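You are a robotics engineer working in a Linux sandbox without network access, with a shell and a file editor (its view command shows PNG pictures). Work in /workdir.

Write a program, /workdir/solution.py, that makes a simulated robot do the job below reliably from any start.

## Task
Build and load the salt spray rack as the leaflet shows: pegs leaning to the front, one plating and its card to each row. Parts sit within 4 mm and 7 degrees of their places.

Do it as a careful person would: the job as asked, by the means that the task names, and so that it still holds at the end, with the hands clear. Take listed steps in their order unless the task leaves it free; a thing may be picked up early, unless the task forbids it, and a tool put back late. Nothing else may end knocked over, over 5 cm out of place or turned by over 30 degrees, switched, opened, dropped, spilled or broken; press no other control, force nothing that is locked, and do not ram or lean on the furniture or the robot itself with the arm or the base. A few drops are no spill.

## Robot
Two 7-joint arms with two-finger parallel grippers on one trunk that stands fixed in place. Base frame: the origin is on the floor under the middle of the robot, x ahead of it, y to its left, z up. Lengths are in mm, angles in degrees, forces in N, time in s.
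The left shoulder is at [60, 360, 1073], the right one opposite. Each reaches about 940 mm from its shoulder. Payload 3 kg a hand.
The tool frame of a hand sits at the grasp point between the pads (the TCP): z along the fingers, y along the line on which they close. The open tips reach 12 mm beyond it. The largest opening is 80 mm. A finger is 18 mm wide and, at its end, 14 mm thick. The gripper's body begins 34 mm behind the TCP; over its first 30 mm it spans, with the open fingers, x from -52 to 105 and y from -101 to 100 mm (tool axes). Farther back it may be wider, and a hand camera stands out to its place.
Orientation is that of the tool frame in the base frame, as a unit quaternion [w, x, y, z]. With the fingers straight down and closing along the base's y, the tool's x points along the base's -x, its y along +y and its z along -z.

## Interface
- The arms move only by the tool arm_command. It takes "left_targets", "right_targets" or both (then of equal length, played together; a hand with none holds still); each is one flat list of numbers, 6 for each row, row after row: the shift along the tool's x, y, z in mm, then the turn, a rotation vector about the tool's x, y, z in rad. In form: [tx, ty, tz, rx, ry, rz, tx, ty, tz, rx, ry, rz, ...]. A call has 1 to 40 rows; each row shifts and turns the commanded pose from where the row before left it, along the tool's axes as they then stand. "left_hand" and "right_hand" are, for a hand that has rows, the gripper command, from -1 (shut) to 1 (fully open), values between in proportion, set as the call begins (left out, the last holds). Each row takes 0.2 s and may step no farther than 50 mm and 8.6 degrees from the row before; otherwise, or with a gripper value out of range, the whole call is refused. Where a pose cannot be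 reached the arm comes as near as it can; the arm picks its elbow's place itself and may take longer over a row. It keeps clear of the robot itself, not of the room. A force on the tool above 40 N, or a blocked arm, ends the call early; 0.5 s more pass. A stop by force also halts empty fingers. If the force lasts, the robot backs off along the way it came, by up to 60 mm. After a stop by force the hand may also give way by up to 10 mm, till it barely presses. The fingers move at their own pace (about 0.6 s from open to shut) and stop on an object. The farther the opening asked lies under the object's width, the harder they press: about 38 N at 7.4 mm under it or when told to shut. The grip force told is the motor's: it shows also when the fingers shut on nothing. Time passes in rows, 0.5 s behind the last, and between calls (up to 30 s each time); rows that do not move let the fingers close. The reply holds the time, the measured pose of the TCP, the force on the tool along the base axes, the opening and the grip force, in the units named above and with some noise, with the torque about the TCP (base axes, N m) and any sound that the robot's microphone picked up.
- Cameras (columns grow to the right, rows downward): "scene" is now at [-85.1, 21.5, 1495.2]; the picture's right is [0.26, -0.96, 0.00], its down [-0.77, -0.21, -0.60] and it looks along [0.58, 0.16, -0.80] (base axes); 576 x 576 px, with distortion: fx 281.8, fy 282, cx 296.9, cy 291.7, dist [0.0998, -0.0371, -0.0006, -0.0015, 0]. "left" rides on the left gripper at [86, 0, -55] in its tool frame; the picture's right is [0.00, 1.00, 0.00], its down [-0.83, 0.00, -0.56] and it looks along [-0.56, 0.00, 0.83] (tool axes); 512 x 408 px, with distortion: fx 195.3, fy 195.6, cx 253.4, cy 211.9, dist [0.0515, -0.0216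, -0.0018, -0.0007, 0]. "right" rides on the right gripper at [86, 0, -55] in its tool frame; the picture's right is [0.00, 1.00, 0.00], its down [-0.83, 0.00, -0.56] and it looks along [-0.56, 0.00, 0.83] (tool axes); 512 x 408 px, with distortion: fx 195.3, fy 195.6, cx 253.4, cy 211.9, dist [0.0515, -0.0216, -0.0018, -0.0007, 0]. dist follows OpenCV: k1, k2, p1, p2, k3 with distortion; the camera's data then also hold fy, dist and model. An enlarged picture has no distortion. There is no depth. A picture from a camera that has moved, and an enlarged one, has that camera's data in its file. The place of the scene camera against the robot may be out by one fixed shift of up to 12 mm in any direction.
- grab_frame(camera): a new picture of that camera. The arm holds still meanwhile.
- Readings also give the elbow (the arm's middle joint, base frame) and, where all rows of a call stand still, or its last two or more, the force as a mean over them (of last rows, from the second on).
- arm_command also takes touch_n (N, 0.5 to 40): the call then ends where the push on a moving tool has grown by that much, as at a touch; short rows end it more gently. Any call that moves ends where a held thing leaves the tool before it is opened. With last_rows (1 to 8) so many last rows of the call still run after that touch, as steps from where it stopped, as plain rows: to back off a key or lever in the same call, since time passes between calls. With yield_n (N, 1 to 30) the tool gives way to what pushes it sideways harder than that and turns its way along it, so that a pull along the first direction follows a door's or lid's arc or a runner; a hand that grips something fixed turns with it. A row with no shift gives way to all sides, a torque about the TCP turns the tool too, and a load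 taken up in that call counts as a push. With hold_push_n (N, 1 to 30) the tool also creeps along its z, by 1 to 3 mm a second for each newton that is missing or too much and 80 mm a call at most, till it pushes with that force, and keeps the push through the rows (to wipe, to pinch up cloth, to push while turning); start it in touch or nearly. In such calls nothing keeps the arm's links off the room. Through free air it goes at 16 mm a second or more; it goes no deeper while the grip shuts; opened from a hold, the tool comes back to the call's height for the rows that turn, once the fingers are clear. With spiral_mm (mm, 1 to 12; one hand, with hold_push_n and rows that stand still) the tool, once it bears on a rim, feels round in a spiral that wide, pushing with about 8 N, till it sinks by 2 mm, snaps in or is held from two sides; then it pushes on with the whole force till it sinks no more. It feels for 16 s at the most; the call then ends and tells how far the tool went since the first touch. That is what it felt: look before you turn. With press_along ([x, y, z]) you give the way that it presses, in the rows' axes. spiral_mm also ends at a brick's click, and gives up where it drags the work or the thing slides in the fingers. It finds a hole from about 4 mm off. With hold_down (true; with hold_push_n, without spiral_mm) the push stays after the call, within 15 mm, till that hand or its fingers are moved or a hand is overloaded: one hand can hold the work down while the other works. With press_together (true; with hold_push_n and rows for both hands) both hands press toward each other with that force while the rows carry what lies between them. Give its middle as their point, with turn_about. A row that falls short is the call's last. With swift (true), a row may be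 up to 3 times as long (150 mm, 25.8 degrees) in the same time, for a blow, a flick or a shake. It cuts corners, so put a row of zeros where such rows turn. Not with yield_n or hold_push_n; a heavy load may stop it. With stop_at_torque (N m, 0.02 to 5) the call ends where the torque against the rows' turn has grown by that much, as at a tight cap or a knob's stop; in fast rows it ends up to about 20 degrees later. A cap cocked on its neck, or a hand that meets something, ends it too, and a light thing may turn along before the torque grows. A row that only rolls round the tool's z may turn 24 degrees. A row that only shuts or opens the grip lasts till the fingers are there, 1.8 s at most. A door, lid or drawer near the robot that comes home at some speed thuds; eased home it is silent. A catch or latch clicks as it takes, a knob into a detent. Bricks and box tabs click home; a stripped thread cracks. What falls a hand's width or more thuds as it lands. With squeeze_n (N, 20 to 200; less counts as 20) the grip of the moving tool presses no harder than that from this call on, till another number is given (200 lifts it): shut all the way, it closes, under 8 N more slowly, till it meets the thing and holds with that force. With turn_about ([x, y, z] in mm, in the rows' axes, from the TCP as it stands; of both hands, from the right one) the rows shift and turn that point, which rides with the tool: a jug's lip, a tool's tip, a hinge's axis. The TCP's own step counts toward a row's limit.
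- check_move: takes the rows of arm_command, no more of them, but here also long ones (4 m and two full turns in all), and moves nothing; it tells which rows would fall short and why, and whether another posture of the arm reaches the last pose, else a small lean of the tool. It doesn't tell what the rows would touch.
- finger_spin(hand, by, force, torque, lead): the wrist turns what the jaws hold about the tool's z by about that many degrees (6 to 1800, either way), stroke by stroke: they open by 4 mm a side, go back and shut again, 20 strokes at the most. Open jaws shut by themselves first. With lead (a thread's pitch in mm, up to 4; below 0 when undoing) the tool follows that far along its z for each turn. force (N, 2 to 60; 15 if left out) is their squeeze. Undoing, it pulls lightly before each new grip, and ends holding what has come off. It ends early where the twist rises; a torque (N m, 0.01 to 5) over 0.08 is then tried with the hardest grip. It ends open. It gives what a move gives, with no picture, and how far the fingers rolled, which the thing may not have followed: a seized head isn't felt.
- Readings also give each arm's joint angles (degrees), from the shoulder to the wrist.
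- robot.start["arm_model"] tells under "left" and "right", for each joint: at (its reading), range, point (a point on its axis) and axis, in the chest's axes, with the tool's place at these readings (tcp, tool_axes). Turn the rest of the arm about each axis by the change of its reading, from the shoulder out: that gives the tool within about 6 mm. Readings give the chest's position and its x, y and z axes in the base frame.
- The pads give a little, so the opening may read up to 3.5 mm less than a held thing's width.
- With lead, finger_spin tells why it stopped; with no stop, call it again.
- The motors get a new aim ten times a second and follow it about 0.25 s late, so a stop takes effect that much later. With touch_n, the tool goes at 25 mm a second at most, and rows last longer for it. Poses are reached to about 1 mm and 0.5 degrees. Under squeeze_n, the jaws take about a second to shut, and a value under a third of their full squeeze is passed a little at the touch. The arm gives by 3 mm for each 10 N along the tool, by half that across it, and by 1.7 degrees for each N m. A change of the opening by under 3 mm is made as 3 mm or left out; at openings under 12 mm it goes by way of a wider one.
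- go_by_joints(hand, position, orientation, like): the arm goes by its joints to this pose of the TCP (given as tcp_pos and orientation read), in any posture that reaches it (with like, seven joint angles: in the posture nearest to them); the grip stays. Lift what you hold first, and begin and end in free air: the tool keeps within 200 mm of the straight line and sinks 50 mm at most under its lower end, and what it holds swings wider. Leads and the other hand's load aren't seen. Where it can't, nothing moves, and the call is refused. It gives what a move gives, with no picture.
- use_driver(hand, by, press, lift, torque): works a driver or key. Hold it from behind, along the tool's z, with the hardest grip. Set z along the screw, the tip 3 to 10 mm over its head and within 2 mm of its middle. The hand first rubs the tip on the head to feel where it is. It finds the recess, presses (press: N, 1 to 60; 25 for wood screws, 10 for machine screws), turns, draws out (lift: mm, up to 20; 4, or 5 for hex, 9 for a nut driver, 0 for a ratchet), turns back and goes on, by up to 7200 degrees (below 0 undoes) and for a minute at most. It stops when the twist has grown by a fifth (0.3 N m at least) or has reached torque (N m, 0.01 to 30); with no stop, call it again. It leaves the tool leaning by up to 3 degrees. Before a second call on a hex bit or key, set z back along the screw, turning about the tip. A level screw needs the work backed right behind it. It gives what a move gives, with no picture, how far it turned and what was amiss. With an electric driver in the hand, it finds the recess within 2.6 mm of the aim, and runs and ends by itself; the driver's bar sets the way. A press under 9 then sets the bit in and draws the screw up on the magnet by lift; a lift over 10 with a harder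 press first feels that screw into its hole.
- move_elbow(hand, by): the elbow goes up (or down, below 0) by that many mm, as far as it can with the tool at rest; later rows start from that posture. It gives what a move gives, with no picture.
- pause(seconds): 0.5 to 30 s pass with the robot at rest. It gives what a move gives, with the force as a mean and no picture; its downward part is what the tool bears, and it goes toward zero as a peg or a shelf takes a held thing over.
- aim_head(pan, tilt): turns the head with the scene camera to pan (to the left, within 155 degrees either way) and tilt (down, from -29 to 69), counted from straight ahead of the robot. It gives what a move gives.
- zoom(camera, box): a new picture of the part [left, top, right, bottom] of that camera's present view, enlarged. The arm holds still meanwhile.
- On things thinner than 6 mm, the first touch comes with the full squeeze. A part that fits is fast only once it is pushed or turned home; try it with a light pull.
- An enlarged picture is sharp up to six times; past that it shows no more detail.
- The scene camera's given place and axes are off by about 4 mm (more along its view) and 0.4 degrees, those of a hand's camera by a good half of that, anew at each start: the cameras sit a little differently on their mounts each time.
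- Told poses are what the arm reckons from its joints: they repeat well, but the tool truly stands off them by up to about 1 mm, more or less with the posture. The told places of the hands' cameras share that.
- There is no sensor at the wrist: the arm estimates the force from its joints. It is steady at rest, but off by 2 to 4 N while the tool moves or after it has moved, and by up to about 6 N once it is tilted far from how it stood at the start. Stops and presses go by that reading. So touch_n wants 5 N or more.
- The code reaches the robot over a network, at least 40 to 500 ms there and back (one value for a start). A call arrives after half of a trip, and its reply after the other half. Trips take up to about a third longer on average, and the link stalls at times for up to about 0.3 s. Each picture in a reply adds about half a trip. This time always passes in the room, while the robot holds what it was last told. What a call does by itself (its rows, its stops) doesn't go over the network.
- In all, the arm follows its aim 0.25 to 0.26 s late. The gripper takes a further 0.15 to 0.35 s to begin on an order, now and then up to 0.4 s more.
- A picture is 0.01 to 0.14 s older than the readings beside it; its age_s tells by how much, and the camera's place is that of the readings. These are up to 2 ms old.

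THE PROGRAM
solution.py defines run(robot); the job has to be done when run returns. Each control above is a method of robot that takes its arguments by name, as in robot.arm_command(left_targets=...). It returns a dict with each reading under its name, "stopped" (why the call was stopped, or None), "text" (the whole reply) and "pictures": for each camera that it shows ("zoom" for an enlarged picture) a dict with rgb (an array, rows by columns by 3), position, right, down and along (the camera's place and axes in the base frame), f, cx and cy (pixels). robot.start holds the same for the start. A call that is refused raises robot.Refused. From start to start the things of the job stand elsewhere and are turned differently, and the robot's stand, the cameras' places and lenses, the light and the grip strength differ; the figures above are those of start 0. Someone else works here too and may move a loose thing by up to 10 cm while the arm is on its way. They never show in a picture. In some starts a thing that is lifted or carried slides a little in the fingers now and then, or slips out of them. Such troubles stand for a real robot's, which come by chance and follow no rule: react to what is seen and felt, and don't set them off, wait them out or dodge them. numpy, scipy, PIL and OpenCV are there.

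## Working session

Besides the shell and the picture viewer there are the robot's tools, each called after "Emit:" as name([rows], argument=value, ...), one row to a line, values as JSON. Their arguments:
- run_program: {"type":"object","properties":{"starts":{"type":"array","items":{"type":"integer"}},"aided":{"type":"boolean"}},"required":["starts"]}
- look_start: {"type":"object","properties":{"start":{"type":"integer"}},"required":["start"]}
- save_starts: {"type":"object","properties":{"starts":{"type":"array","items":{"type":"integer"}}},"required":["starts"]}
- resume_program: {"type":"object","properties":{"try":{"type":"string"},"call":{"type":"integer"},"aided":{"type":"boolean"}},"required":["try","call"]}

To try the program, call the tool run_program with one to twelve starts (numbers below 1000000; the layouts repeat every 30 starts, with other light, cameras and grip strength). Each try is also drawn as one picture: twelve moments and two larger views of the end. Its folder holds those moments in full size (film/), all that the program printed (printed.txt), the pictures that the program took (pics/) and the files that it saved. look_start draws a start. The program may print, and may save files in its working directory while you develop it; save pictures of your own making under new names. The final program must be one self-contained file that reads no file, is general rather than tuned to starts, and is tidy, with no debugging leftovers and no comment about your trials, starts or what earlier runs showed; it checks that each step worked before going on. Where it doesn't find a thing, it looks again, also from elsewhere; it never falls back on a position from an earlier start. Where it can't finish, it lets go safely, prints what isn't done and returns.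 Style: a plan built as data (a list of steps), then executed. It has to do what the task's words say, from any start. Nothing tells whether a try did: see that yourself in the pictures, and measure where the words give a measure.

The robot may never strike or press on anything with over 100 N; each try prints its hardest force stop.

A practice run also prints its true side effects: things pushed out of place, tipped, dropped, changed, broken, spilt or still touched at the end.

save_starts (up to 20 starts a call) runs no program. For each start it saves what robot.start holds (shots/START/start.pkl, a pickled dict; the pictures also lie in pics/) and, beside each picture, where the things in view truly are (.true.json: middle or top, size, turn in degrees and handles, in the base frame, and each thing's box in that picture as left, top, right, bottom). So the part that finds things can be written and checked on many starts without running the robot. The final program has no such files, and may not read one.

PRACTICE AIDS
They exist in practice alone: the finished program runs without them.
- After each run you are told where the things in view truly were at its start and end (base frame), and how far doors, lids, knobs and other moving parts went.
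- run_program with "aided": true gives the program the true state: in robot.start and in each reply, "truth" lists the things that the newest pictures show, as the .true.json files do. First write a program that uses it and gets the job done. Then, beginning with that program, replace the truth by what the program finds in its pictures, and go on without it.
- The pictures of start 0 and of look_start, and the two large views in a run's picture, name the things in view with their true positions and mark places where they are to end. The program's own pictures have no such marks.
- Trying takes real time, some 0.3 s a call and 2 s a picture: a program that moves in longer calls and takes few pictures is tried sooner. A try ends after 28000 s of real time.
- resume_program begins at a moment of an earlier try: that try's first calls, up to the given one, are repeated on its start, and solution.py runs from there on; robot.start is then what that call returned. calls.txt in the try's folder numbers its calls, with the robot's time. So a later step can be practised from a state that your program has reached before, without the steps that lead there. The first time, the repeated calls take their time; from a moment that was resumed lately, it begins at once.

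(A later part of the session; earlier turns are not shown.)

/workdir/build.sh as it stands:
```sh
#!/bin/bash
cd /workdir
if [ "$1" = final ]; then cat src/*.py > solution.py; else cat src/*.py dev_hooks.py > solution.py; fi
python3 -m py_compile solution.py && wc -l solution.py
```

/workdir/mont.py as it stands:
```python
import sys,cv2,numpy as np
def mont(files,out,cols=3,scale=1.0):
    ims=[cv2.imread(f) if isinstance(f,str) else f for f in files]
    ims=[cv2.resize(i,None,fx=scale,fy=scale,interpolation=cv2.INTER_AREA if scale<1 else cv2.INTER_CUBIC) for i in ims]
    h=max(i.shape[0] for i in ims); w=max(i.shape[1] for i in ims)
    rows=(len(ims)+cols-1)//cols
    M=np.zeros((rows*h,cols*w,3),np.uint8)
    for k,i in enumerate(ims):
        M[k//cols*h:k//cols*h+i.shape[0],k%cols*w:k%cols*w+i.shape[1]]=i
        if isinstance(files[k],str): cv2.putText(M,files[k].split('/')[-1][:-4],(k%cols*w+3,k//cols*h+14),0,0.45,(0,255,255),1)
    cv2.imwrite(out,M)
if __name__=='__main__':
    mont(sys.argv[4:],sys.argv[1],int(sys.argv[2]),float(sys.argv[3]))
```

```bash
cd /workdir && sed -n 1,300p src/60_job.py
```

```text
# ---------------------------------------------------------------- choosing grasps and places

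def cheapest(options, extra, count, patience=500):
    """The cheapest options, which begin with a cost, once a further cost that is slow to reckon has been added."""
    ranked = []
    for cost, *option in sorted(options, key=lambda o: o[0])[:patience]:
        if len(ranked) >= count and cost > ranked[count - 1][0]:
            break
        ranked.append((cost + extra(*option), *option))
        ranked.sort(key=lambda o: o[0])
    return ranked[:count]


def stands(place):
    return abs(place[2, 2]) > 0.9


def way_out(place, tool):
    """The way in which the hand comes to a part and leaves it: along the part's axis if it stands, else along the fingers."""
    up = place[:3, 2] * np.sign(place[2, 2]) if stands(place) else -tool[:3, 2]
    return unit(up - (up @ tool[:3, 1]) * tool[:3, 1])


@dataclass(eq=False)
class Reach:
    """A grasp on a part at some place."""
    place: np.ndarray
    grasp: Grasp
    part: Part = None
    cramp: float = None

    def __post_init__(self):
        self.tool = self.place @ self.grasp.pose
        self.slant = (tilt(self.tool) / 25) ** 2

    def raised(self, height):
        return pose(*height * way_out(self.place, self.tool)) @ self.tool


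class Planner:
    """Weighs grasps and places by the room that they leave the hand and the reach that they ask of the arm."""
    STEEPEST, AFFORDABLE = 66.0, 45.0

    def __init__(self, bench):
        self.bench = bench
        self.mishaps = []

    def reaches(self, kind, grasp, place, part=None):
        found = [Reach(place @ symmetry, grasp, part) for symmetry in kind.symmetries]
        return [reach for reach in found if tilt(reach.tool) < self.STEEPEST]

    def cramp(self, reach, ignoring=()):
        """A cost for how little room the open hand has at the grasp and on its way there, and for mishaps with it."""
        if reach.cramp is None:
            bench, gape = self.bench, reach.grasp.gape
            x, _, z = -way_out(reach.place, reach.tool) @ reach.tool[:3, :3]
            coming, stopped = (Body(swept_hand(gape, 3 * round(np.degrees(np.arctan2(x, z)) / 3)), reach.raised(height))
                               for height in (0, reach.grasp.slack))
            room = min(12, 4 * bench.top.clearance(stopped, 3) + 4)
            if reach.part:
                room = min(room, 4 * reach.part.clearance(Body(hand_solid(gape), reach.tool), 3) + 2)
            for thing in [*bench.shoulders, *bench.things(reach.part, *ignoring)]:
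                room = min(room, 3 * stopped.clearance(thing, 3) + 3 if thing.solid in (TRAY, STAND, BASE) else coming.clearance(thing, 12))
            failures = sum(away < 8 and turn < 12 for away, turn in (gap(reach.tool, tool) for tool in self.mishaps))
            reach.cramp = ((12 - room) / 4) ** 2 + 10 * max(0, 1 - room) + 8 * failures + 15 * bench.dips_into_clutter(stopped)
        return reach.cramp

    def effort(self, arm, reach, before):
        """A cost for bringing the tool to a grasp from where it was before."""
        spins = [arm.spin_and_tilt(tool)[0] for tool in (before, reach.tool)]
        return arm.strain(reach.tool) + reach.slant + gap(before, reach.tool)[0] / 200 + abs(spins[1] - spins[0]) / 120

    def first_in_reach(self, ranked, limit):
        for cost, arm, take, *put in ranked:
            if cost < limit:
                self.bench.call_on(arm)
                if arm.can_reach([T for reach in (take, *put) for T in (reach.raised(60), reach.tool, reach.raised(60))]):
                    return arm, take, *put
        return None

    def to_seat(self, parts, goal):
        """The arm and the grasps, at one of the parts and at the goal, of the best way to put it in; None if there is none."""
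        kind, options = parts[0].kind, []
        for grasp in kind.grasps:
            takes = [take for part in parts for take in self.reaches(kind, grasp, part.pose, part)]
            puts = self.reaches(kind, grasp, goal)
            for arm in self.bench.arms:
                first, second = ([(self.effort(arm, r, arm.pose), arm.spin_and_tilt(r.tool)[0], r) for r in reaches] for reaches in (takes, puts))
                options += [(grasp.cost + a + b + abs(s - t) / 90 + np.linalg.norm(take.tool[:3, 3] - put.tool[:3, 3]) / 150, arm, take, put)
                            for (a, s, take), (b, t, put) in itertools.product(first, second)]
        return self.first_in_reach(cheapest(options, lambda arm, take, put: self.cramp(take) + self.cramp(put), 10), self.AFFORDABLE)

    def to_take(self, parts, grasps):
        """The arm and the grasp of the best way to take one of the parts; None if there is none."""
        options = [(grasp.cost + self.detour(part.kind, grasp) + self.effort(arm, take, arm.pose), arm, take)
                   for part, grasp, arm in itertools.product(parts, grasps, self.bench.arms)
                   for take in self.reaches(part.kind, grasp, part.pose, part)]
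        return self.first_in_reach(cheapest(options, lambda arm, take: self.cramp(take), 10), 1.5 * self.AFFORDABLE)

    def in_the_way(self, parts):
        """The loose parts that keep the hand from the best grasp on one of the parts."""
        kind, others = parts[0].kind, [other for other in self.bench.loose if other not in parts]
        options = [(self.promise(kind, take), take) for part in parts for take in self.all_reaches(kind, part.pose, part)]
        for _, take in cheapest(options, lambda take: self.cramp(take, others), 1):
            hand = Body(hand_solid(take.grasp.gape), take.tool)
            return [other for other in others if hand.clearance(other, 3) < 3]
        return []

    def all_reaches(self, kind, place, part=None):
        return [reach for grasp in kind.grasps + kind.rough_grasps for reach in self.reaches(kind, grasp, place, part)]

    def promise(self, kind, take):
        """A cost for a grasp that is still to come, with whichever arm suits it."""
        return take.grasp.cost + take.slant + self.detour(kind, take.grasp) + min(arm.strain(take.tool) for arm in self.bench.arms)

    def next_grasp(self, kind, place, *ignoring):
        """A cost for the best grasp on a part that comes to lie at that place."""
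        takes = [(self.promise(kind, take), take) for take in self.all_reaches(kind, place)]
        return min((cost for cost, _ in cheapest(takes, lambda take: self.cramp(take, ignoring), 1)), default=np.inf)

    @functools.cache
    def detour(self, kind, grasp):
        """A cost for the setting down that a grasp needs before the part can be put in."""
        return 0 if grasp in kind.grasps else min((cost for cost, *_ in self.stances(kind, grasp)), default=np.inf)

    def stances(self, kind, grasp):
        """The ways to set a part down over the origin from that grasp, best first: a cost, the grasp, and how the part will rest."""
        found, hand = [], hand_solid(grasp.gape)

        def lowered(place):
            body = Body(kind.solid, place)
            return pose(*-body.centre[:2], -body.corners[:, 2].min()) @ place
        for rest, lean, symmetry in itertools.product(kind.rests, both_ways((0, kind.lean)), kind.symmetries):
            reach = Reach(lowered(rest @ symmetry @ grasp.pose @ pose(pitch=lean) @ inv(grasp.pose)), grasp)
            if tilt(reach.tool) < self.STEEPEST:
                room = self.bench.top.clearance(Body(hand, pose(500, 0, BENCH) @ reach.tool), 8)
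                if room > -1.5:
                    cost = (kind.wobble if rest is kind.rests[0] else 25) + abs(lean) / 6 + reach.slant + (8 - room) / 2
                    found.append((cost, reach, lowered(rest @ symmetry)))
        return sorted(found, key=lambda f: f[0])

    def to_bench(self, arm):
        """The grasp at the best free place for what the arm holds: one from which it can be taken up well again."""
        bench, kind = self.bench, arm.part.kind
        _, stance, rest = [*self.stances(kind, Grasp(inv(arm.hold), arm.grasp.width, slack=arm.grasp.slack)), *self.stances(kind, arm.grasp)][0]
        outline = apply(rest, kind.solid.points[::len(kind.solid.points) // 60 + 1])
        spots = box(*(np.arange(low + 30, high - 20, 24) for low, high in bench.area), (0,))[:, :2]
        distance_to_edge, options = bench.level_ground(), []
        rooms = {yaw: distance_to_edge(spots[:, None] + apply(pose(yaw=yaw), outline)[:, :2]).min(1) for yaw in range(0, 360, 30)}
        for n in np.flatnonzero(np.max([*rooms.values()], axis=0) > 8):
            ground, z = bench.ground_under(*spots[n])
            if ground is None or ground.solid in (TRAY, BASE):
                cost = sum(np.linalg.norm(spots[n] - body.centre[:2]) for body in (arm.held, bench.rack["base"])) / 100
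                cost += max(0, bench.area[0][0] + 90 - spots[n, 0]) / 10 - 4 * (kind is NUTS and ground is not None and ground.solid is TRAY)
                for yaw in (yaw for yaw in rooms if rooms[yaw][n] > 8):
                    there = pose(*spots[n], z, yaw)
                    put = Reach(there @ stance.place, stance.grasp)
                    options.append((cost + max(0, 35 - rooms[yaw][n]) / 4 + self.effort(arm, put, arm.pose), put, there @ rest))

        def crowding(put, _):
            return self.cramp(put) + 100 * (min(Body(kind.solid, pose(z=3) @ put.place).clearance(thing, 1) for thing in bench.things()) < 1)
        roomy = cheapest(options, crowding, 150)
        ranked = cheapest(roomy, lambda put, place: self.next_grasp(kind, place), 10)
        choice = self.first_in_reach([(cost, arm, put) for cost, put, _ in ranked], 3 * self.AFFORDABLE)
        if choice is None:
            raise Setback("there is no free place on the bench")
        return choice[1]

    def slides(self, part):
        """Level shifts that take a part over free ground, never toward an edge of the bench."""
        bench, raised = self.bench, part.moved(pose(z=1.5))
        others = bench.things(part)
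        rooms = [min(1, raised.clearance(other, 1)) - 0.5 for other in others]
        low, high = np.array(bench.area).T
        low, high = np.minimum(low + 40, part.centre[:2]), np.maximum(high - 40, part.centre[:2])
        for angle in np.radians(np.arange(0, 360, 15)):
            for length in range(4, 150, 4):
                shift = pose(length * np.cos(angle), length * np.sin(angle))
                body = raised.moved(shift)
                if (body.centre[:2] < low).any() or (body.centre[:2] > high).any() \
                        or any(body.clearance(other, 1) < room for other, room in zip(others, rooms)):
                    break
                if length in (20, 40, 64, 100, 148):
                    yield shift

    def to_nudge(self, part):
        """The arm and the fingertip's poses at both ends of the best way to drag a part to where it can be grasped; None if there is none."""
        bench, top = self.bench, pose(*part.centre[:2], part.corners[:, 2].max())
        shifts = [(gap(pose(), shift)[0] / 30 + (60 - min(part.moved(shift).clearance(thing, 60) for thing in bench.things(part))) / 4, shift)
                  for shift in self.slides(part)]
        shifts = cheapest(shifts, lambda shift: self.next_grasp(part.kind, shift @ part.pose, part), 8, patience=25)
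        touches = [Reach(top, grasp) for grasp in fingertip_touches()]
        touches = [min((touch.grasp.cost + self.effort(arm, touch, arm.pose), n, touch) for n, arm in enumerate(bench.arms)) for touch in touches]
        touches = cheapest(touches, lambda n, touch: self.cramp(touch, [part]), 12, patience=4000)
        options = [(a + b, bench.arms[n], touch, Reach(shift @ top, touch.grasp)) for (a, n, touch), (b, shift) in itertools.product(touches, shifts)]

        def passage(arm, touch, end):
            way = [Reach(top + share * (end.place - top), touch.grasp) for share in (0.2, 0.4, 0.6, 0.8, 1.0)]
            return max(self.cramp(reach, [part]) for reach in way) + arm.strain(end.tool)
        return self.first_in_reach(cheapest(options, passage, 10), 3 * self.AFFORDABLE)

    def stand_shift(self, card, group, home, enough):
        """The small slide of the stand, first in the group, that gives one of its cards the most room; None if it has enough."""
        bench, stand, distance_to_edge = self.bench, group[0], self.bench.level_ground(*self.bench.things())

        def tightness(move):
            takes = [(take.grasp.cost + take.slant, take) for grasp in CARDS.grasps for take in self.reaches(CARDS, grasp, move @ card.pose)]
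            return cheapest(takes, lambda take: self.cramp(take, group), 1)[0][0]

        def is_free(body):
            return all(body.clearance(thing, 3) >= 3 for thing in bench.things(*group)) and distance_to_edge(body.corners[:, :2]).min() > 0
        present = tightness(pose())
        if present < enough:
            return None
        shifts = [(x, y) for x in range(0, -41, -10) for y in range(0, -41, -10) if np.hypot(x, y) < 42]
        places = [pose(x, y) @ home @ pose(yaw=yaw) for x, y in shifts for yaw in (-11, 0, 11, 22)]
        moves = [(np.dot(gap(stand.pose, place), (1 / 30, 1 / 18)), place @ inv(stand.pose)) for place in places if is_free(Body(STAND, place))]
        for cost, move in cheapest(moves, tightness, 1):
            return move if cost < present - 1 else None
        return None


# ---------------------------------------------------------------- the job

class Job:
    APPROACH, LIFT, HOVER, PRESS = 65.0, 35.0, 8.0, 2.5
    ATTEMPTS, ROUNDS = 9, 2
    OFF, TURNED = 3.2, 5.5
    SLIDES = ((0.15, 0.15, 0.15, 0.2, 0.2, 0.2), (0.2, 0.15, 5, 0.2, 1, 0.2), (0.2, 0.3, 5, 3, 4, 4),
              (4, 0.15, 5, 0.2, 6, 0.2), (4, 1, 5, 4, 8, 8))

    def __init__(self, robot):
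        self.bench = Bench(robot)
        self.planner = Planner(self.bench)
        self.arm = self.bench.arms[0]
        self.symmetry = self.stand_home = self.spot = None
        self.least, self.fumbles = 0.7, 0

    @contextlib.contextmanager
    def reporting(self, what):
        """Tells of a setback or a refusal, and goes on after the block."""
        try:
            yield
        except (Setback, self.bench.robot.Refused) as setback:
            print(f"{what}: {setback}")

    def goal(self, step):
        return self.bench.rack[step.guides[0]].pose @ step.seat

    def mishap(self, tool, what):
        self.planner.mishaps.append(tool)
        return Setback(what)

    # -- taking

    def sight(self, part, tool, shift, least, share):
        """Corrects a loose part's pose by a close look on the way to a pose of the tool, unless other things hide it."""
        view = self.arm.look(padded([part], 2 * shift + 4))
        is_hidden = view.shows(apply(part.pose @ pose(z=1), part.solid.points), self.bench.things(part)).mean() < 0.2 and part.solid.size < 100
        if not is_hidden and not self.bench.confirm(part, view, shift, least - 0.1 * part.askew, share):
            self.bench.loose.remove(part)
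            raise self.mishap(tool, "the part does not show where it was seen")

    def seize(self, arm, take):
        """Closes the fingers on a loose part; returns its pose in the tool's frame."""
        self.arm, part, grasp = arm, take.part, take.grasp
        part.pose, self.spot = take.place, part.centre
        self.bench.travel(arm, take.raised(self.APPROACH))
        arm.grip(grasp.gape)
        self.sight(part, take.tool, 3.0, self.least, 0.25)
        take = Reach(part.pose, grasp)
        if arm.feel([take.raised(self.APPROACH - 15), take.tool]) and gap(arm.pose, take.tool)[0] > 3 + grasp.slack:
            raise self.mishap(take.tool, "the hand touched something on its way down")
        self.sight(part, take.tool, 1.0, self.least - 0.15, 0.0)
        if gap(part.pose @ grasp.pose, arm.pose)[0] > 1.8:
            arm.feel([part.pose @ grasp.pose])
        offset = untwist(inv(part.pose @ grasp.pose) @ arm.pose)
        arm.grip(grasp.width - grasp.pinch)
        if not -3.5 < arm.opening - grasp.width < 1.2:
            arm.grip(grasp.gape)
            self.bench.loose.remove(part)
            raise self.mishap(take.tool, "the fingers did not close on the part")
        return inv(grasp.pose @ twist(offset * [1, 0, 1, 0, 1, 0]))

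    def take(self, arm, take):
        hold = self.seize(arm, take)
        self.bench.loose.remove(take.part)
        arm.part, arm.grasp, arm.hold, self.fumbles = take.part, take.grasp, hold, 0
        self.lift(way_out(take.place, arm.pose) if stands(take.place) else Z)

    def lift(self, up):
        """Lifts the held part; near an edge of the bench, it is drawn inward as soon as it is free."""
        arm, (front, back) = self.arm, self.bench.area[0]
        x, straight = arm.held.centre[0], pose(*self.LIFT * up) @ arm.pose
        top = pose(np.clip(front + 70 - x, 0, 20) - np.clip(x - back + 120, 0, 35)) @ straight
        for free in (pose(*height * up) @ arm.pose for height in (4, 10, 16, 22)):
            if gap(top, straight)[0] > 5 and all(self.bench.room(arm.bodies(T), 3) > 2 for T in arm.between(free, top, step=3)):
                return arm.go([free, top])
```

```bash
cd /workdir && sed -n 301,600p src/60_job.py
```

```text
        arm.go([straight])

    def check_hold(self, thrift=0.04):
        """Looks whether the part has slid in the fingers; a freer slide has to explain the picture better by thrift."""
        arm = self.arm
        view = arm.look(padded([arm.held], 8))
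        fits = [fit([arm.held], [view], arm.pose, spread, self.bench.things()) for spread in self.SLIDES]
        best = max(fits, key=lambda f: f.support - thrift * fits.index(f))
        if best.support < self.least - 0.2:
            raise Setback("the part does not lie in the fingers as it did")
        arm.hold = inv(arm.pose) @ best.move @ arm.held.pose

    def release(self, way):
        arm = self.arm
        arm.part = None
        arm.grip(arm.grasp.gape - 1)
        arm.go([pose(*50 * way) @ arm.pose])

    # -- making room

    def set_down(self):
        """Lowers the held part onto a free place until it touches, lets go and looks how it lies."""
        arm = self.arm
        with contextlib.suppress(Setback):
            self.check_hold()
        put = self.planner.to_bench(arm)
        self.bench.travel(arm, pose(z=self.LIFT) @ put.tool)
        self.spot = put.tool[:3, 3]
        arm.feel([pose(z=-12) @ put.tool], step=3, force=7)
        self.leave()

    def leave(self):
        body = self.arm.held
        self.release(way_out(body.pose, self.arm.pose))
        self.bench.review(body.centre, body.span, Bench.LIKELY)

    def move_aside(self, parts):
        """Takes one of the parts to a free place and stands it up there if it can; failing that, a neighbour that hems it in."""
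        choice = self.planner.to_take(parts, parts[0].kind.grasps + parts[0].kind.rough_grasps)
        for other in () if choice else self.planner.in_the_way(parts):
            choice = choice or self.planner.to_take([other], other.kind.grasps + other.kind.rough_grasps)
        if choice is None:
            return self.nudge(parts[0])
        self.take(*choice)
        self.set_down()

    def nudge(self, part):
        """Puts a fingertip on a part that no grasp has room for, drags it into the open and looks how it lies."""
        bench, choice, planned = self.bench, self.planner.to_nudge(part), part.centre
        self.spot = planned
        if choice is None:
            bench.loose.remove(part)
            raise Setback("the part lies out of the hand's reach")
        arm, touch, end = choice
        self.arm, shift = arm, end.place @ inv(touch.place)
        bench.travel(arm, touch.raised(self.APPROACH))
        arm.grip(touch.grasp.gape)
        self.sight(part, touch.tool, 3.0, self.least - 0.1, 0.25)
        tool = pose(*part.centre - planned) @ touch.tool
        if not arm.feel([Reach(tool @ inv(touch.grasp.pose), touch.grasp).raised(self.APPROACH - 15), pose(z=6) @ tool], force=7):
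            arm.feel([pose(z=BENCH + 3 - part.corners[:, 2].max()) @ tool], step=2, force=7)
        if arm.pose[2, 3] > tool[2, 3] + 3:
            raise self.mishap(touch.tool, "the hand touched something on its way down")
        pressing = pose(z=-self.PRESS) @ arm.pose
        arm.feel([pressing, shift @ pressing], force=25)
        self.spot = planned + arm.pose[:3, 3] - pressing[:3, 3]
        arm.go([Reach(arm.pose @ inv(touch.grasp.pose), touch.grasp).raised(self.APPROACH)])
        bench.loose.remove(part)
        bench.review((planned + self.spot) / 2, part.span + np.linalg.norm(self.spot - planned) / 2, Bench.LIKELY)

    def free_card(self, card):
        """Slides the stand a little, by one of its cards, as long as that card has too little room for the hand."""
        bench, stand = self.bench, self.bench.fixtures.get("stand")
        cards = [part for part in bench.loose if stand and part.kind is CARDS and stand.surrounds(part.pose[:3, 3], 0) and part.pose[2, 2] > 0.98]
        for enough in (5, 10, 10) if card in cards else ():
            self.stand_home = stand.pose if self.stand_home is None else self.stand_home
            move = self.planner.stand_shift(card, [stand, *cards], self.stand_home, enough)
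            choice = None if move is None else self.planner.to_take(cards, CARDS.grasps)
            if not choice:
                return
            self.seize(*choice)
            self.drag_stand(move, [stand, *cards], choice[1].grasp)

    def drag_stand(self, move, group, grasp):
        """Moves the hand that grips a card in the stand, lets go and looks where the stand has come to."""
        bench, arm, start = self.bench, self.arm, self.arm.pose
        arm.feel([move @ start], step=3)
        for body in group:
            body.pose = level(arm.pose @ inv(start), start[:3, 3]) @ body.pose
        arm.grip(grasp.gape)
        arm.go([pose(z=self.APPROACH) @ arm.pose])
        view = arm.look(padded(group, 15))
        result = fit(group, [view], pose(*start[:3, 3]), (3, 3, 1, 0.2, 0.2, 5), bench.things(*group))
        for body in group:
            body.pose = level(result.move, start[:3, 3]) @ body.pose

    # -- putting in

    def guides(self, step):
        return [self.bench.rack[name] for name in step.guides]

    def landmarks(self, step):
        """The step's guides, and what has been put on them already."""
        rack = self.bench.rack
        return self.guides(step) + [rack[other.name] for other in PLAN if other.guides == step.guides and other.name in rack]

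    def aim(self, step, guides, shift):
        """The seat as the hand's camera shows it."""
        bench, arm = self.bench, self.arm
        goal = self.goal(step) @ self.symmetry
        view = arm.look(padded([Body(step.kind.solid, goal)], 45))
        view.disregard(arm.held)
        result = fit(guides, [view], pose(*goal[:3, 3]), (shift, shift, 1.0, 0.2, 0.2, shift / 3), [*bench.things(*guides), arm.held])
        if result.support < self.least - 0.1:
            raise Setback("the rack is not where it was seen")
        bench.shift_rack(level(result.move, goal[:3, 3]))
        return result.move @ goal

    def insert(self, step):
        bench, arm, hover = self.bench, self.arm, step.kind.depth + self.HOVER
        outward = inv(self.symmetry)[:3, 2]

        def over(seat, height):
            return seat @ pose(*height * outward) @ inv(arm.hold)
        bench.travel(arm, over(self.goal(step) @ self.symmetry, hover + 30))
        self.spot = self.goal(step)[:3, 3]
        self.check_hold()
        seat = self.aim(step, self.landmarks(step), 2.0)
        if arm.feel([over(seat, hover + 20), over(seat, hover)]):
            raise self.mishap(over(seat, 0), "the part touched something over its seat")
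        for force, thrift in ((12, 0.04), (20, 0.015)):
            self.check_hold(thrift)
            seat = self.aim(step, self.guides(step), 0.8)
            arm.feel([over(seat, hover - 4), over(seat, -1.0)], step=2.5, force=force)
            if (inv(seat) @ arm.held.pose)[:3, 3] @ outward < 2.0:
                break
            arm.feel([over(seat, hover)], force=25)
        else:
            raise self.mishap(over(seat, 0), "the part does not go home")
        bench.rack[step.name] = Part(step.kind.solid, self.goal(step) @ self.symmetry, step.colour, step.kind)
        self.release(seat[:3, :3] @ outward)

    def measure(self, arm, step, part):
        """The part as a fresh look shows it against its guides; None if it is not near its seat."""
        bench, guides = self.bench, self.landmarks(step)
        view = arm.look(padded([part], 40))
        rack = fit(guides, [view], pose(*part.centre), (1.5, 2, 1, 0.2, 0.2, 0.3), [part, *bench.things(*guides)])
        seen = part.moved(rack.move)
        own = fit([seen], [view], pose(*seen.centre), (1.2, 1.2, 1.2, *[80 / part.solid.size] * 3), bench.things())
        seen = seen.moved(own.move)
        if own.support < 0.45 or view.colour_share(seen, part.colour, bench.things()) < 0.2:
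            return None
        return Part(part.solid, inv(rack.move) @ seen.pose, part.colour, part.kind, askew=True)

    def verify(self, step, arm):
        """Makes sure that a step's part is home, by a second look from elsewhere if the first leaves doubt."""
        bench = self.bench
        expected = bench.rack.pop(step.name)
        places = [Body(expected.solid, self.goal(step) @ symmetry) for symmetry in step.kind.symmetries]
        for again in (False, True):
            if again:
                bench.rack[step.name] = expected
                arm = bench.overlook(expected.centre, 30)
                del bench.rack[step.name]
            part = self.measure(arm, step, expected)
            if part:
                off, turned = np.linalg.norm(places[0].centre - part.centre), min(gap(place.pose, part.pose)[1] for place in places)
                if off < self.OFF and turned < self.TURNED:
                    bench.rack[step.name] = expected
                    print(f"{step.name}: {off:.1f} mm and {turned:.1f} degrees from its place")
                    return
        if part:
            bench.loose.append(part)
            raise Setback(f"the part sits {off:.1f} mm and {turned:.1f} degrees from its place")
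        raise Setback("the part is not at its place")

    # -- the steps

    def fetch(self, step):
        """Takes up a part for the step, with a grasp that can put it in."""
        seated = Body(step.kind.solid, self.goal(step))
        for _ in range(5):
            parts = [part for part in self.bench.loose if part.kind is step.kind and part.colour == step.colour]
            if not parts:
                raise Setback("no such part is in sight")
            blocking = [part for part in self.bench.loose if part.centre[2] > BENCH + 25 and part.clearance(seated, 14) < 14][:1]
            choice = None
            if set(blocking) <= set(parts):
                self.free_card(parts[0])
                choice = self.planner.to_seat(blocking or parts, seated.pose)
            if choice:
                arm, take, put = choice
                self.symmetry = inv(seated.pose) @ put.place
                return self.take(arm, take)
            self.move_aside(blocking or parts)
        raise Setback("the part cannot be brought into a pose to be put in")

    def recover(self, step):
        """Draws the hand out of whatever went wrong and looks at what has changed there, then farther and farther round."""
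        arm, bench = self.arm, self.bench
        tip = arm.pose[:3, 3]
        if bench.room(arm.bodies(arm.pose), 20) < 20:
            arm.feel([pose(z=40) @ arm.pose], step=15, force=25)
        if arm.part:
            self.fumbles += 1
            return self.set_down() if self.symmetry is None or self.fumbles > 2 else bench.find_rack()
        seated = Part(step.kind.solid, self.goal(step), step.colour, step.kind)
        if self.spot is not None:
            if bench.missing(step.kind, step.colour) > 0 and np.linalg.norm(self.spot - seated.centre) < 60:
                bench.rack[step.name] = seated
                with contextlib.suppress(Setback):
                    return self.verify(step, bench.overlook(seated.centre, 30))
            bench.review(self.spot, seated.span + 50)
            if bench.missing(step.kind, step.colour) > 0:
                bench.review((self.spot + tip) / 2, 200)
        if bench.missing(step.kind, step.colour) > 0:
            bench.take_stock(min(Bench.SURE, self.least))

    def see_through(self, step):
        """Does a step, over again after each setback; tells whether its part is home."""
        searches, self.spot = 0, None
        for attempt in range(self.ATTEMPTS):
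            self.least = 0.7 - 0.025 * attempt
            with self.reporting(step.name):
                if attempt:
                    self.recover(step)
                    searches += self.bench.missing(step.kind, step.colour) > 0
                if step.name not in self.bench.rack:
                    if not self.arm.part:
                        self.symmetry = None
                        self.fetch(step)
                    self.insert(step)
                    self.verify(step, self.arm)
                return True
            if searches >= 2:
                break
        self.empty_hand()
        return False

    def empty_hand(self):
        """Sets down what the hand still holds: on a free place, or else on whatever lies right under it."""
        arm = self.arm
        for _ in range(3):
            with self.reporting("setting down"):
                if arm.part:
                    self.set_down()
        with self.reporting("letting go"):
            if arm.part and arm.feel([pose(z=BENCH - 12 - arm.held.corners[:, 2].min()) @ arm.pose], force=7):
                self.leave()

    def prepare(self):
        """Finds the base and the parts, with the head turned another way each time that this fails."""
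        for pan in (None, 0, 30, -25):
            with self.reporting("looking over the bench"):
                if pan is not None:
                    self.bench.turn_head(pan)
                self.bench.survey()
                return self.bench.take_stock()
        self.bench.rack.clear()

    def inspect(self):
        """Looks once more at the load, and strikes from the rack what is no longer home."""
        steps = [step for step in PLAN if step.kind in (NUTS, CARDS) and step.name in self.bench.rack]
        for guides, row in itertools.groupby(sorted(steps, key=lambda step: step.guides), key=lambda step: step.guides):
            for n, step in enumerate(row):
                with self.reporting(step.name):
                    if n == 0:
                        self.arm = self.bench.overlook(self.bench.rack[guides[0]].centre, 70)
                    self.verify(step, self.arm)

    def run(self):
        rack = self.bench.rack
        self.prepare()
        for _ in range(self.ROUNDS):
            for step in PLAN if "base" in rack and not self.arm.part else ():
                if step.name not in rack and not self.see_through(step):
                    break
            self.inspect()
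            if all(step.name in rack for step in PLAN):
                break
        for arm in self.bench.arms:
            with self.reporting("clearing the hands"):
                self.bench.park(arm)
        undone = [step.name for step in PLAN if step.name not in rack]
        print("Not done: " + ", ".join(undone) if undone else "The rack is built and loaded.")


def run(robot):
    Job(robot).run()
```

```bash
cd /workdir && ./build.sh final && python3 -m pyflakes solution.py 2>&1 | head; grep -n "#" solution.py | head -50; cat endm.py
```

```text
1845 solution.py
python3.13: No module named pyflakes
15:# ---------------------------------------------------------------- poses (4 x 4, mm and degrees)
73:# ---------------------------------------------------------------- solids
202:# ---------------------------------------------------------------- the things, each with its origin under its middle
290:# ---------------------------------------------------------------- how parts are handled, and the plan
299:    pose: np.ndarray        # of the tool, in the part's frame
300:    width: float            # of the part there
301:    pinch: float = 9.0      # how far under that width the fingers close
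303:    slack: float = 0.0      # how far above its pose the ground may stop the hand
362:    grasps: list            # fit for putting it in
363:    rough_grasps: list      # fit only for moving it about
364:    symmetries: list        # turns that leave it the same
365:    rests: list             # its ways to lie, first as it is laid out
366:    yaws: tuple             # the headings that differ when it is laid out
367:    depth: float            # how deep it goes home
368:    lean: float = 0.0       # how far it may lean as it is stood on the bench
369:    wobble: float = 0.0     # a cost for standing it on the bench
370:    props: tuple = ()       # its ways to lie against other things
371:    aliases: tuple = ()     # shifts after which many of its edges still fit a picture
437:# ---------------------------------------------------------------- pictures
439:# Ranges of brightness, red over blue, green over both and green over blue, as logarithms against the grey of the rack's base.
531:# ---------------------------------------------------------------- searching by silhouette
568:# ---------------------------------------------------------------- fitting edges
747:# ---------------------------------------------------------------- the robot
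946:# ---------------------------------------------------------------- what is where
991:    # -- moving
1056:    # -- looking
1259:# ---------------------------------------------------------------- choosing grasps and places
1481:# ---------------------------------------------------------------- the job
1512:    # -- taking
1575:    # -- making room
1653:    # -- putting in
1733:    # -- the steps
import sys,glob,cv2,numpy as np
from mont import mont
run=sys.argv[1]; ims=[]
for d in sorted(glob.glob(f'runs/{run}_start*')):
    fs=sorted(glob.glob(d+'/pics/*zoom*.png'))
    row=[cv2.resize(cv2.imread(fs[k]),(256,204),interpolation=cv2.INTER_AREA) for k in (-14,-11)]
    im=np.hstack(row); cv2.putText(im,d.split('start')[1],(3,14),0,0.5,(0,255,255),1); ims.append(im)
mont(ims,'endm.png',3,1.0)
```

Emit:
run_program(starts=[128,129,130,131,132,133,134,135,136,137,138,139])

```text
start 128: the program ran to its end; ended at 717 s after 497 calls; force stops 0; side effects: none; picture: runs/040_start128/film.png
truly, at the start (base frame, mm): grey rack base middle [442.0, 232.0, 761.0], turned -86.0 degrees; stepped rack end middle [295.0, 302.0, 790.0], turned -7.0 degrees; stepped rack end middle [309.0, 128.0, 790.0], turned 0.0 degrees; peg bar middle [418.0, 420.0, 768.0], turned -1.0 degrees; silver test nut middle [373.0, -43.0, 768.0], turned -82.0 degrees; silver test nut middle [324.0, -50.0, 768.0], turned -82.0 degrees; silver test nut middle [337.0, -145.0, 768.0], turned -82.0 degrees; silver test nut middle [423.0, -36.0, 768.0], turned -82.0 degrees; blue lot card middle [639.0, -192.0, 775.0], turned -81.0 degrees; peg bar middle [425.0, 468.0, 768.0], turned 0.0 degrees; gold test nut middle [436.0, -132.0, 768.0], turned -82.0 degrees; gold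 test nut middle [386.0, -138.0, 768.0], turned -82.0 degrees; gold test nut middle [479.0, -77.0, 768.0], turned -82.0 degrees; gold test nut middle [429.0, -84.0, 768.0], turned -82.0 degrees; red lot card middle [623.0, -94.0, 775.0], turned -81.0 degrees; peg bar middle [446.0, 518.0, 768.0], turned -175.0 degrees
truly, at the end (base frame, mm): grey rack base middle [442.0, 232.0, 761.0], turned -86.0 degrees; stepped rack end middle [434.0, 337.0, 800.0], turned -86.0 degrees; stepped rack end middle [450.0, 127.0, 800.0], turned -86.0 degrees; peg bar middle [492.0, 236.0, 846.0], turned -86.0 degrees; silver test nut middle [385.0, 266.0, 818.0], turned -86.0 degrees; silver test nut middle [388.0, 229.0, 819.0], turned -86.0 degrees; silver test nut middle [391.0, 191.0, 819.0], turned -86.0 degrees; silver test nut middle [382.0, 304.0, 818.0], turned -27.0 degrees; blue lot card middle [397.0, 151.0, 829.0], turned -86.0 degrees; peg bar middle [392.0, 229.0, 806.0], turned -86.0 degrees; gold test nut middle [438.0, 233.0, 839.0], turned -86.0 degrees; gold test nut middle [441.0, 195.0, 839.0], turned -86.0 degrees; gold test nut middle [432.0, 308.0, 838.0], turned -27.0 degrees; gold test nut middle [435.0, 270.0, 838.0], turned -86.0 degrees; red lot card middle [448.0, 156.0, 849.0], turned -86.0 degrees; peg bar middle [442.0, 233.0, 826.0], turned -86.0 degrees
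right end: 0.2 mm and 0.2 degrees from its place
left end: 0.7 mm and 0.3 degrees from its place
front bar: 0.7 mm and 0.3 degrees from its place
middle bar: 0.9 mm and 0.1 degrees from its place
back bar: 0.9 mm and 0.1 degrees from its place
black nut 1: 1.4 mm and 0.3 degrees from its place
black nut 2: 1.1 mm and 0.4 degrees from its place
black nut 3: 1.2 mm and 0.3 degrees from its place
black nut 4: 1.3 mm and 0.1 degrees from its place
gold nut 1: 0.7 mm and 0.3 degrees from its place
gold nut 2: 1.3 mm and 0.4 degrees from its place
gold nut 3: 1.4 mm and 0.2 degrees from its place
gold nut 4: 0.5 mm and 0.5 degrees from its place
silver nut 1: 0.5 mm and 0.6 degrees from its place
silver nut 2: 0.9 mm and 0.7 degrees from its place
silver nut 3: 0.9 mm and 0.6 degrees from its place
silver nut 4: 0.4 mm and 0.7 degrees from its place
green card: 1.5 mm and 0.4 degrees from its place
red card: 0.8 mm and 0.6 degrees from its place
blue card: 1.5 mm and 0.5 degrees from its place
black nut 1: 0.4 mm and 0.3 degrees from its place
black nut 2: 0.3 mm and 0.3 degrees from its place
black nut 3: 0.6 mm and 0.8 degrees from its place
black nut 4: 0.4 mm and 0.5 degrees from its place
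green card: 1.1 mm and 0.7 degrees from its place
silver nut 1: 0.6 mm and 1.1 degrees from its place
silver nut 2: 0.3 mm and 0.9 degrees from its place
silver nut 3: 0.9 mm and 0.6 degrees from its place
silver nut 4: 1.1 mm and 0.6 degrees from its place
blue card: 0.9 mm and 0.6 degrees from its place
gold nut 1: 0.3 mm and 0.7 degrees from its place
gold nut 2: 0.7 mm and 0.4 degrees from its place
gold nut 3: 0.4 mm and 0.3 degrees from its place
gold nut 4: 0.9 mm and 0.5 degrees from its place
red card: 0.4 mm and 0.4 degrees from its place
The rack is built and loaded.

start 129: the program ran to its end; ended at 586 s after 503 calls; force stops 0; side effects: none; picture: runs/040_start129/film.png
truly, at the start (base frame, mm): grey rack base middle [443.0, 269.0, 761.0], turned -90.0 degrees; stepped rack end middle [291.0, 327.0, 790.0], turned -5.0 degrees; stepped rack end middle [289.0, 149.0, 790.0], turned -6.0 degrees; peg bar middle [434.0, 460.0, 768.0], turned 7.0 degrees; silver test nut middle [383.0, -7.0, 768.0], turned -86.0 degrees; silver test nut middle [333.0, -10.0, 768.0], turned -86.0 degrees; silver test nut middle [339.0, -106.0, 768.0], turned -86.0 degrees; silver test nut middle [433.0, -4.0, 768.0], turned -86.0 degrees; blue lot card middle [583.0, -138.0, 775.0], turned -98.0 degrees; peg bar middle [417.0, 529.0, 768.0], turned -3.0 degrees; gold test nut middle [439.0, -99.0, 768.0], turned -86.0 degrees; gold test nut middle [389.0, -103.0, 768.0], turned -86.0 degrees; gold test nut middle [486.0, -48.0, 768.0], turned -86.0 degrees; gold test nut middle [436.0, -52.0, 768.0], turned -86.0 degrees; red lot card middle [598.0, -39.0, 775.0], turned -98.0 degrees; peg bar middle [395.0, 600.0, 768.0], turned 12.0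 degrees
truly, at the end (base frame, mm): grey rack base middle [443.0, 269.0, 761.0], turned -90.0 degrees; stepped rack end middle [443.0, 374.0, 800.0], turned -90.0 degrees; stepped rack end middle [442.0, 164.0, 800.0], turned -90.0 degrees; peg bar middle [492.0, 270.0, 846.0], turned -90.0 degrees; silver test nut middle [389.0, 345.0, 818.0], turned -91.0 degrees; silver test nut middle [388.0, 269.0, 818.0], turned -90.0 degrees; silver test nut middle [388.0, 231.0, 818.0], turned -90.0 degrees; silver test nut middle [388.0, 307.0, 818.0], turned -31.0 degrees; blue lot card middle [392.0, 192.0, 829.0], turned -90.0 degrees; peg bar middle [392.0, 269.0, 806.0], turned -90.0 degrees; gold test nut middle [438.0, 233.0, 839.0], turned -90.0 degrees; gold test nut middle [438.0, 271.0, 839.0], turned -90.0 degrees; gold test nut middle [439.0, 346.0, 838.0], turned -31.0 degrees; gold test nut middle [438.0, 308.0, 838.0], turned -90.0 degrees; red lot card middle [442.0, 193.0, 849.0], turned -90.0 degrees; peg bar middle [443.0, 270.0, 826.0], turned -90.0 degrees
right end: 0.3 mm and 0.2 degrees from its place
left end: the rack is not where it was seen
left end: 0.7 mm and 0.3 degrees from its place
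front bar: 0.9 mm and 0.2 degrees from its place
middle bar: 0.8 mm and 0.3 degrees from its place
back bar: 0.6 mm and 0.1 degrees from its place
black nut 1: 1.2 mm and 0.6 degrees from its place
black nut 2: 0.9 mm and 0.4 degrees from its place
black nut 3: 0.7 mm and 0.5 degrees from its place
black nut 4: 1.0 mm and 0.6 degrees from its place
gold nut 1: 0.9 mm and 0.4 degrees from its place
gold nut 2: 0.8 mm and 0.3 degrees from its place
gold nut 3: 1.0 mm and 0.2 degrees from its place
gold nut 4: 0.9 mm and 0.3 degrees from its place
silver nut 1: 0.8 mm and 0.5 degrees from its place
silver nut 2: 1.1 mm and 0.9 degrees from its place
silver nut 3: 1.3 mm and 0.6 degrees from its place
silver nut 4: 1.4 mm and 0.7 degrees from its place
green card: 0.6 mm and 0.2 degrees from its place
red card: 0.6 mm and 0.4 degrees from its place
blue card: 0.1 mm and 0.3 degrees from its place
black nut 1: 0.4 mm and 0.4 degrees from its place
black nut 2: 0.3 mm and 0.4 degrees from its place
black nut 3: 0.6 mm and 0.8 degrees from its place
black nut 4: 0.2 mm and 0.6 degrees from its place
green card: 0.5 mm and 0.5 degrees from its place
silver nut 1: 0.6 mm and 0.5 degrees from its place
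silver nut 2: 0.5 mm and 0.6 degrees from its place
silver nut 3: 0.4 mm and 0.3 degrees from its place
silver nut 4: 0.8 mm and 0.7 degrees from its place
blue card: 0.2 mm and 0.3 degrees from its place
gold nut 1: 0.8 mm and 0.3 degrees from its place
gold nut 2: 0.4 mm and 0.2 degrees from its place
gold nut 3: 0.6 mm and 0.2 degrees from its place
gold nut 4: 1.0 mm and 0.4 degrees from its place
red card: 0.2 mm and 0.4 degrees from its place
The rack is built and loaded.

start 130: the program ran to its end; ended at 771 s after 454 calls; force stops 0; side effects: none; picture: runs/040_start130/film.png
truly, at the start (base frame, mm): grey rack base middle [589.0, 134.0, 761.0], turned -88.0 degrees; stepped rack end middle [460.0, 240.0, 790.0], turned 0.0 degrees; stepped rack end middle [433.0, 25.0, 790.0], turned 5.0 degrees; peg bar middle [584.0, 348.0, 768.0], turned 0.0 degrees; silver test nut middle [534.0, -116.0, 768.0], turned -88.0 degrees; silver test nut middle [484.0, -118.0, 768.0], turned -88.0 degrees; silver test nut middle [488.0, -214.0, 768.0], turned -88.0 degrees; silver test nut middle [584.0, -114.0, 768.0], turned -88.0 degrees; blue lot card middle [737.0, -248.0, 775.0], turned -90.0 degrees; peg bar middle [418.0, 284.0, 768.0], turned 90.0 degrees; gold test nut middle [588.0, -210.0, 768.0], turned -88.0 degrees; gold test nut middle [538.0, -212.0, 768.0], turned -88.0 degrees; gold test nut middle [636.0, -160.0, 768.0], turned -88.0 degrees; gold test nut middle [586.0, -162.0, 768.0], turned -88.0 degrees; red lot card middle [737.0, -148.0, 775.0], turned -90.0 degrees; peg bar middle [702.0, 442.0, 768.0], turned 154.0 degrees
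truly, at the end (base frame, mm): grey rack base middle [589.0, 134.0, 761.0], turned -88.0 degrees; stepped rack end middle [585.0, 239.0, 800.0], turned -88.0 degrees; stepped rack end middle [593.0, 29.0, 800.0], turned -88.0 degrees; peg bar middle [539.0, 131.0, 806.0], turned -88.0 degrees; silver test nut middle [532.0, 207.0, 818.0], turned -88.0 degrees; silver test nut middle [533.0, 169.0, 818.0], turned -88.0 degrees; silver test nut middle [536.0, 93.0, 818.0], turned -88.0 degrees; silver test nut middle [534.0, 131.0, 818.0], turned -88.0 degrees; blue lot card middle [541.0, 54.0, 829.0], turned -88.0 degrees; peg bar middle [639.0, 136.0, 846.0], turned -88.0 degrees; gold test nut middle [585.0, 132.0, 839.0], turned -88.0 degrees; gold test nut middle [587.0, 94.0, 839.0], turned -88.0 degrees; gold test nut middle [583.0, 170.0, 839.0], turned -88.0 degrees; gold test nut middle [582.0, 209.0, 839.0], turned -88.0 degrees; red lot card middle [592.0, 56.0, 849.0], turned -88.0 degrees; peg bar middle [589.0, 133.0, 826.0], turned -88.0 degrees
right end: 0.2 mm and 0.1 degrees from its place
left end: 0.6 mm and 0.3 degrees from its place
front bar: 0.8 mm and 0.1 degrees from its place
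middle bar: 0.7 mm and 0.1 degrees from its place
back bar: 0.6 mm and 0.1 degrees from its place
black nut 1: 1.4 mm and 0.5 degrees from its place
black nut 2: 0.8 mm and 0.3 degrees from its place
black nut 3: 0.8 mm and 0.6 degrees from its place
black nut 4: 1.3 mm and 0.8 degrees from its place
gold nut 1: 0.4 mm and 0.4 degrees from its place
gold nut 2: 0.9 mm and 0.6 degrees from its place
gold nut 3: 1.0 mm and 0.4 degrees from its place
gold nut 4: 0.9 mm and 0.3 degrees from its place
silver nut 1: 0.3 mm and 0.3 degrees from its place
silver nut 2: 0.2 mm and 0.3 degrees from its place
silver nut 3: 0.9 mm and 0.3 degrees from its place
silver nut 4: 1.4 mm and 0.3 degrees from its place
green card: 0.7 mm and 0.4 degrees from its place
red card: 0.7 mm and 0.4 degrees from its place
blue card: 2.1 mm and 1.8 degrees from its place
black nut 1: 0.7 mm and 0.5 degrees from its place
black nut 2: 0.8 mm and 0.5 degrees from its place
black nut 3: 1.1 mm and 0.6 degrees from its place
black nut 4: 0.8 mm and 0.4 degrees from its place
green card: 0.7 mm and 0.7 degrees from its place
silver nut 1: 0.2 mm and 0.2 degrees from its place
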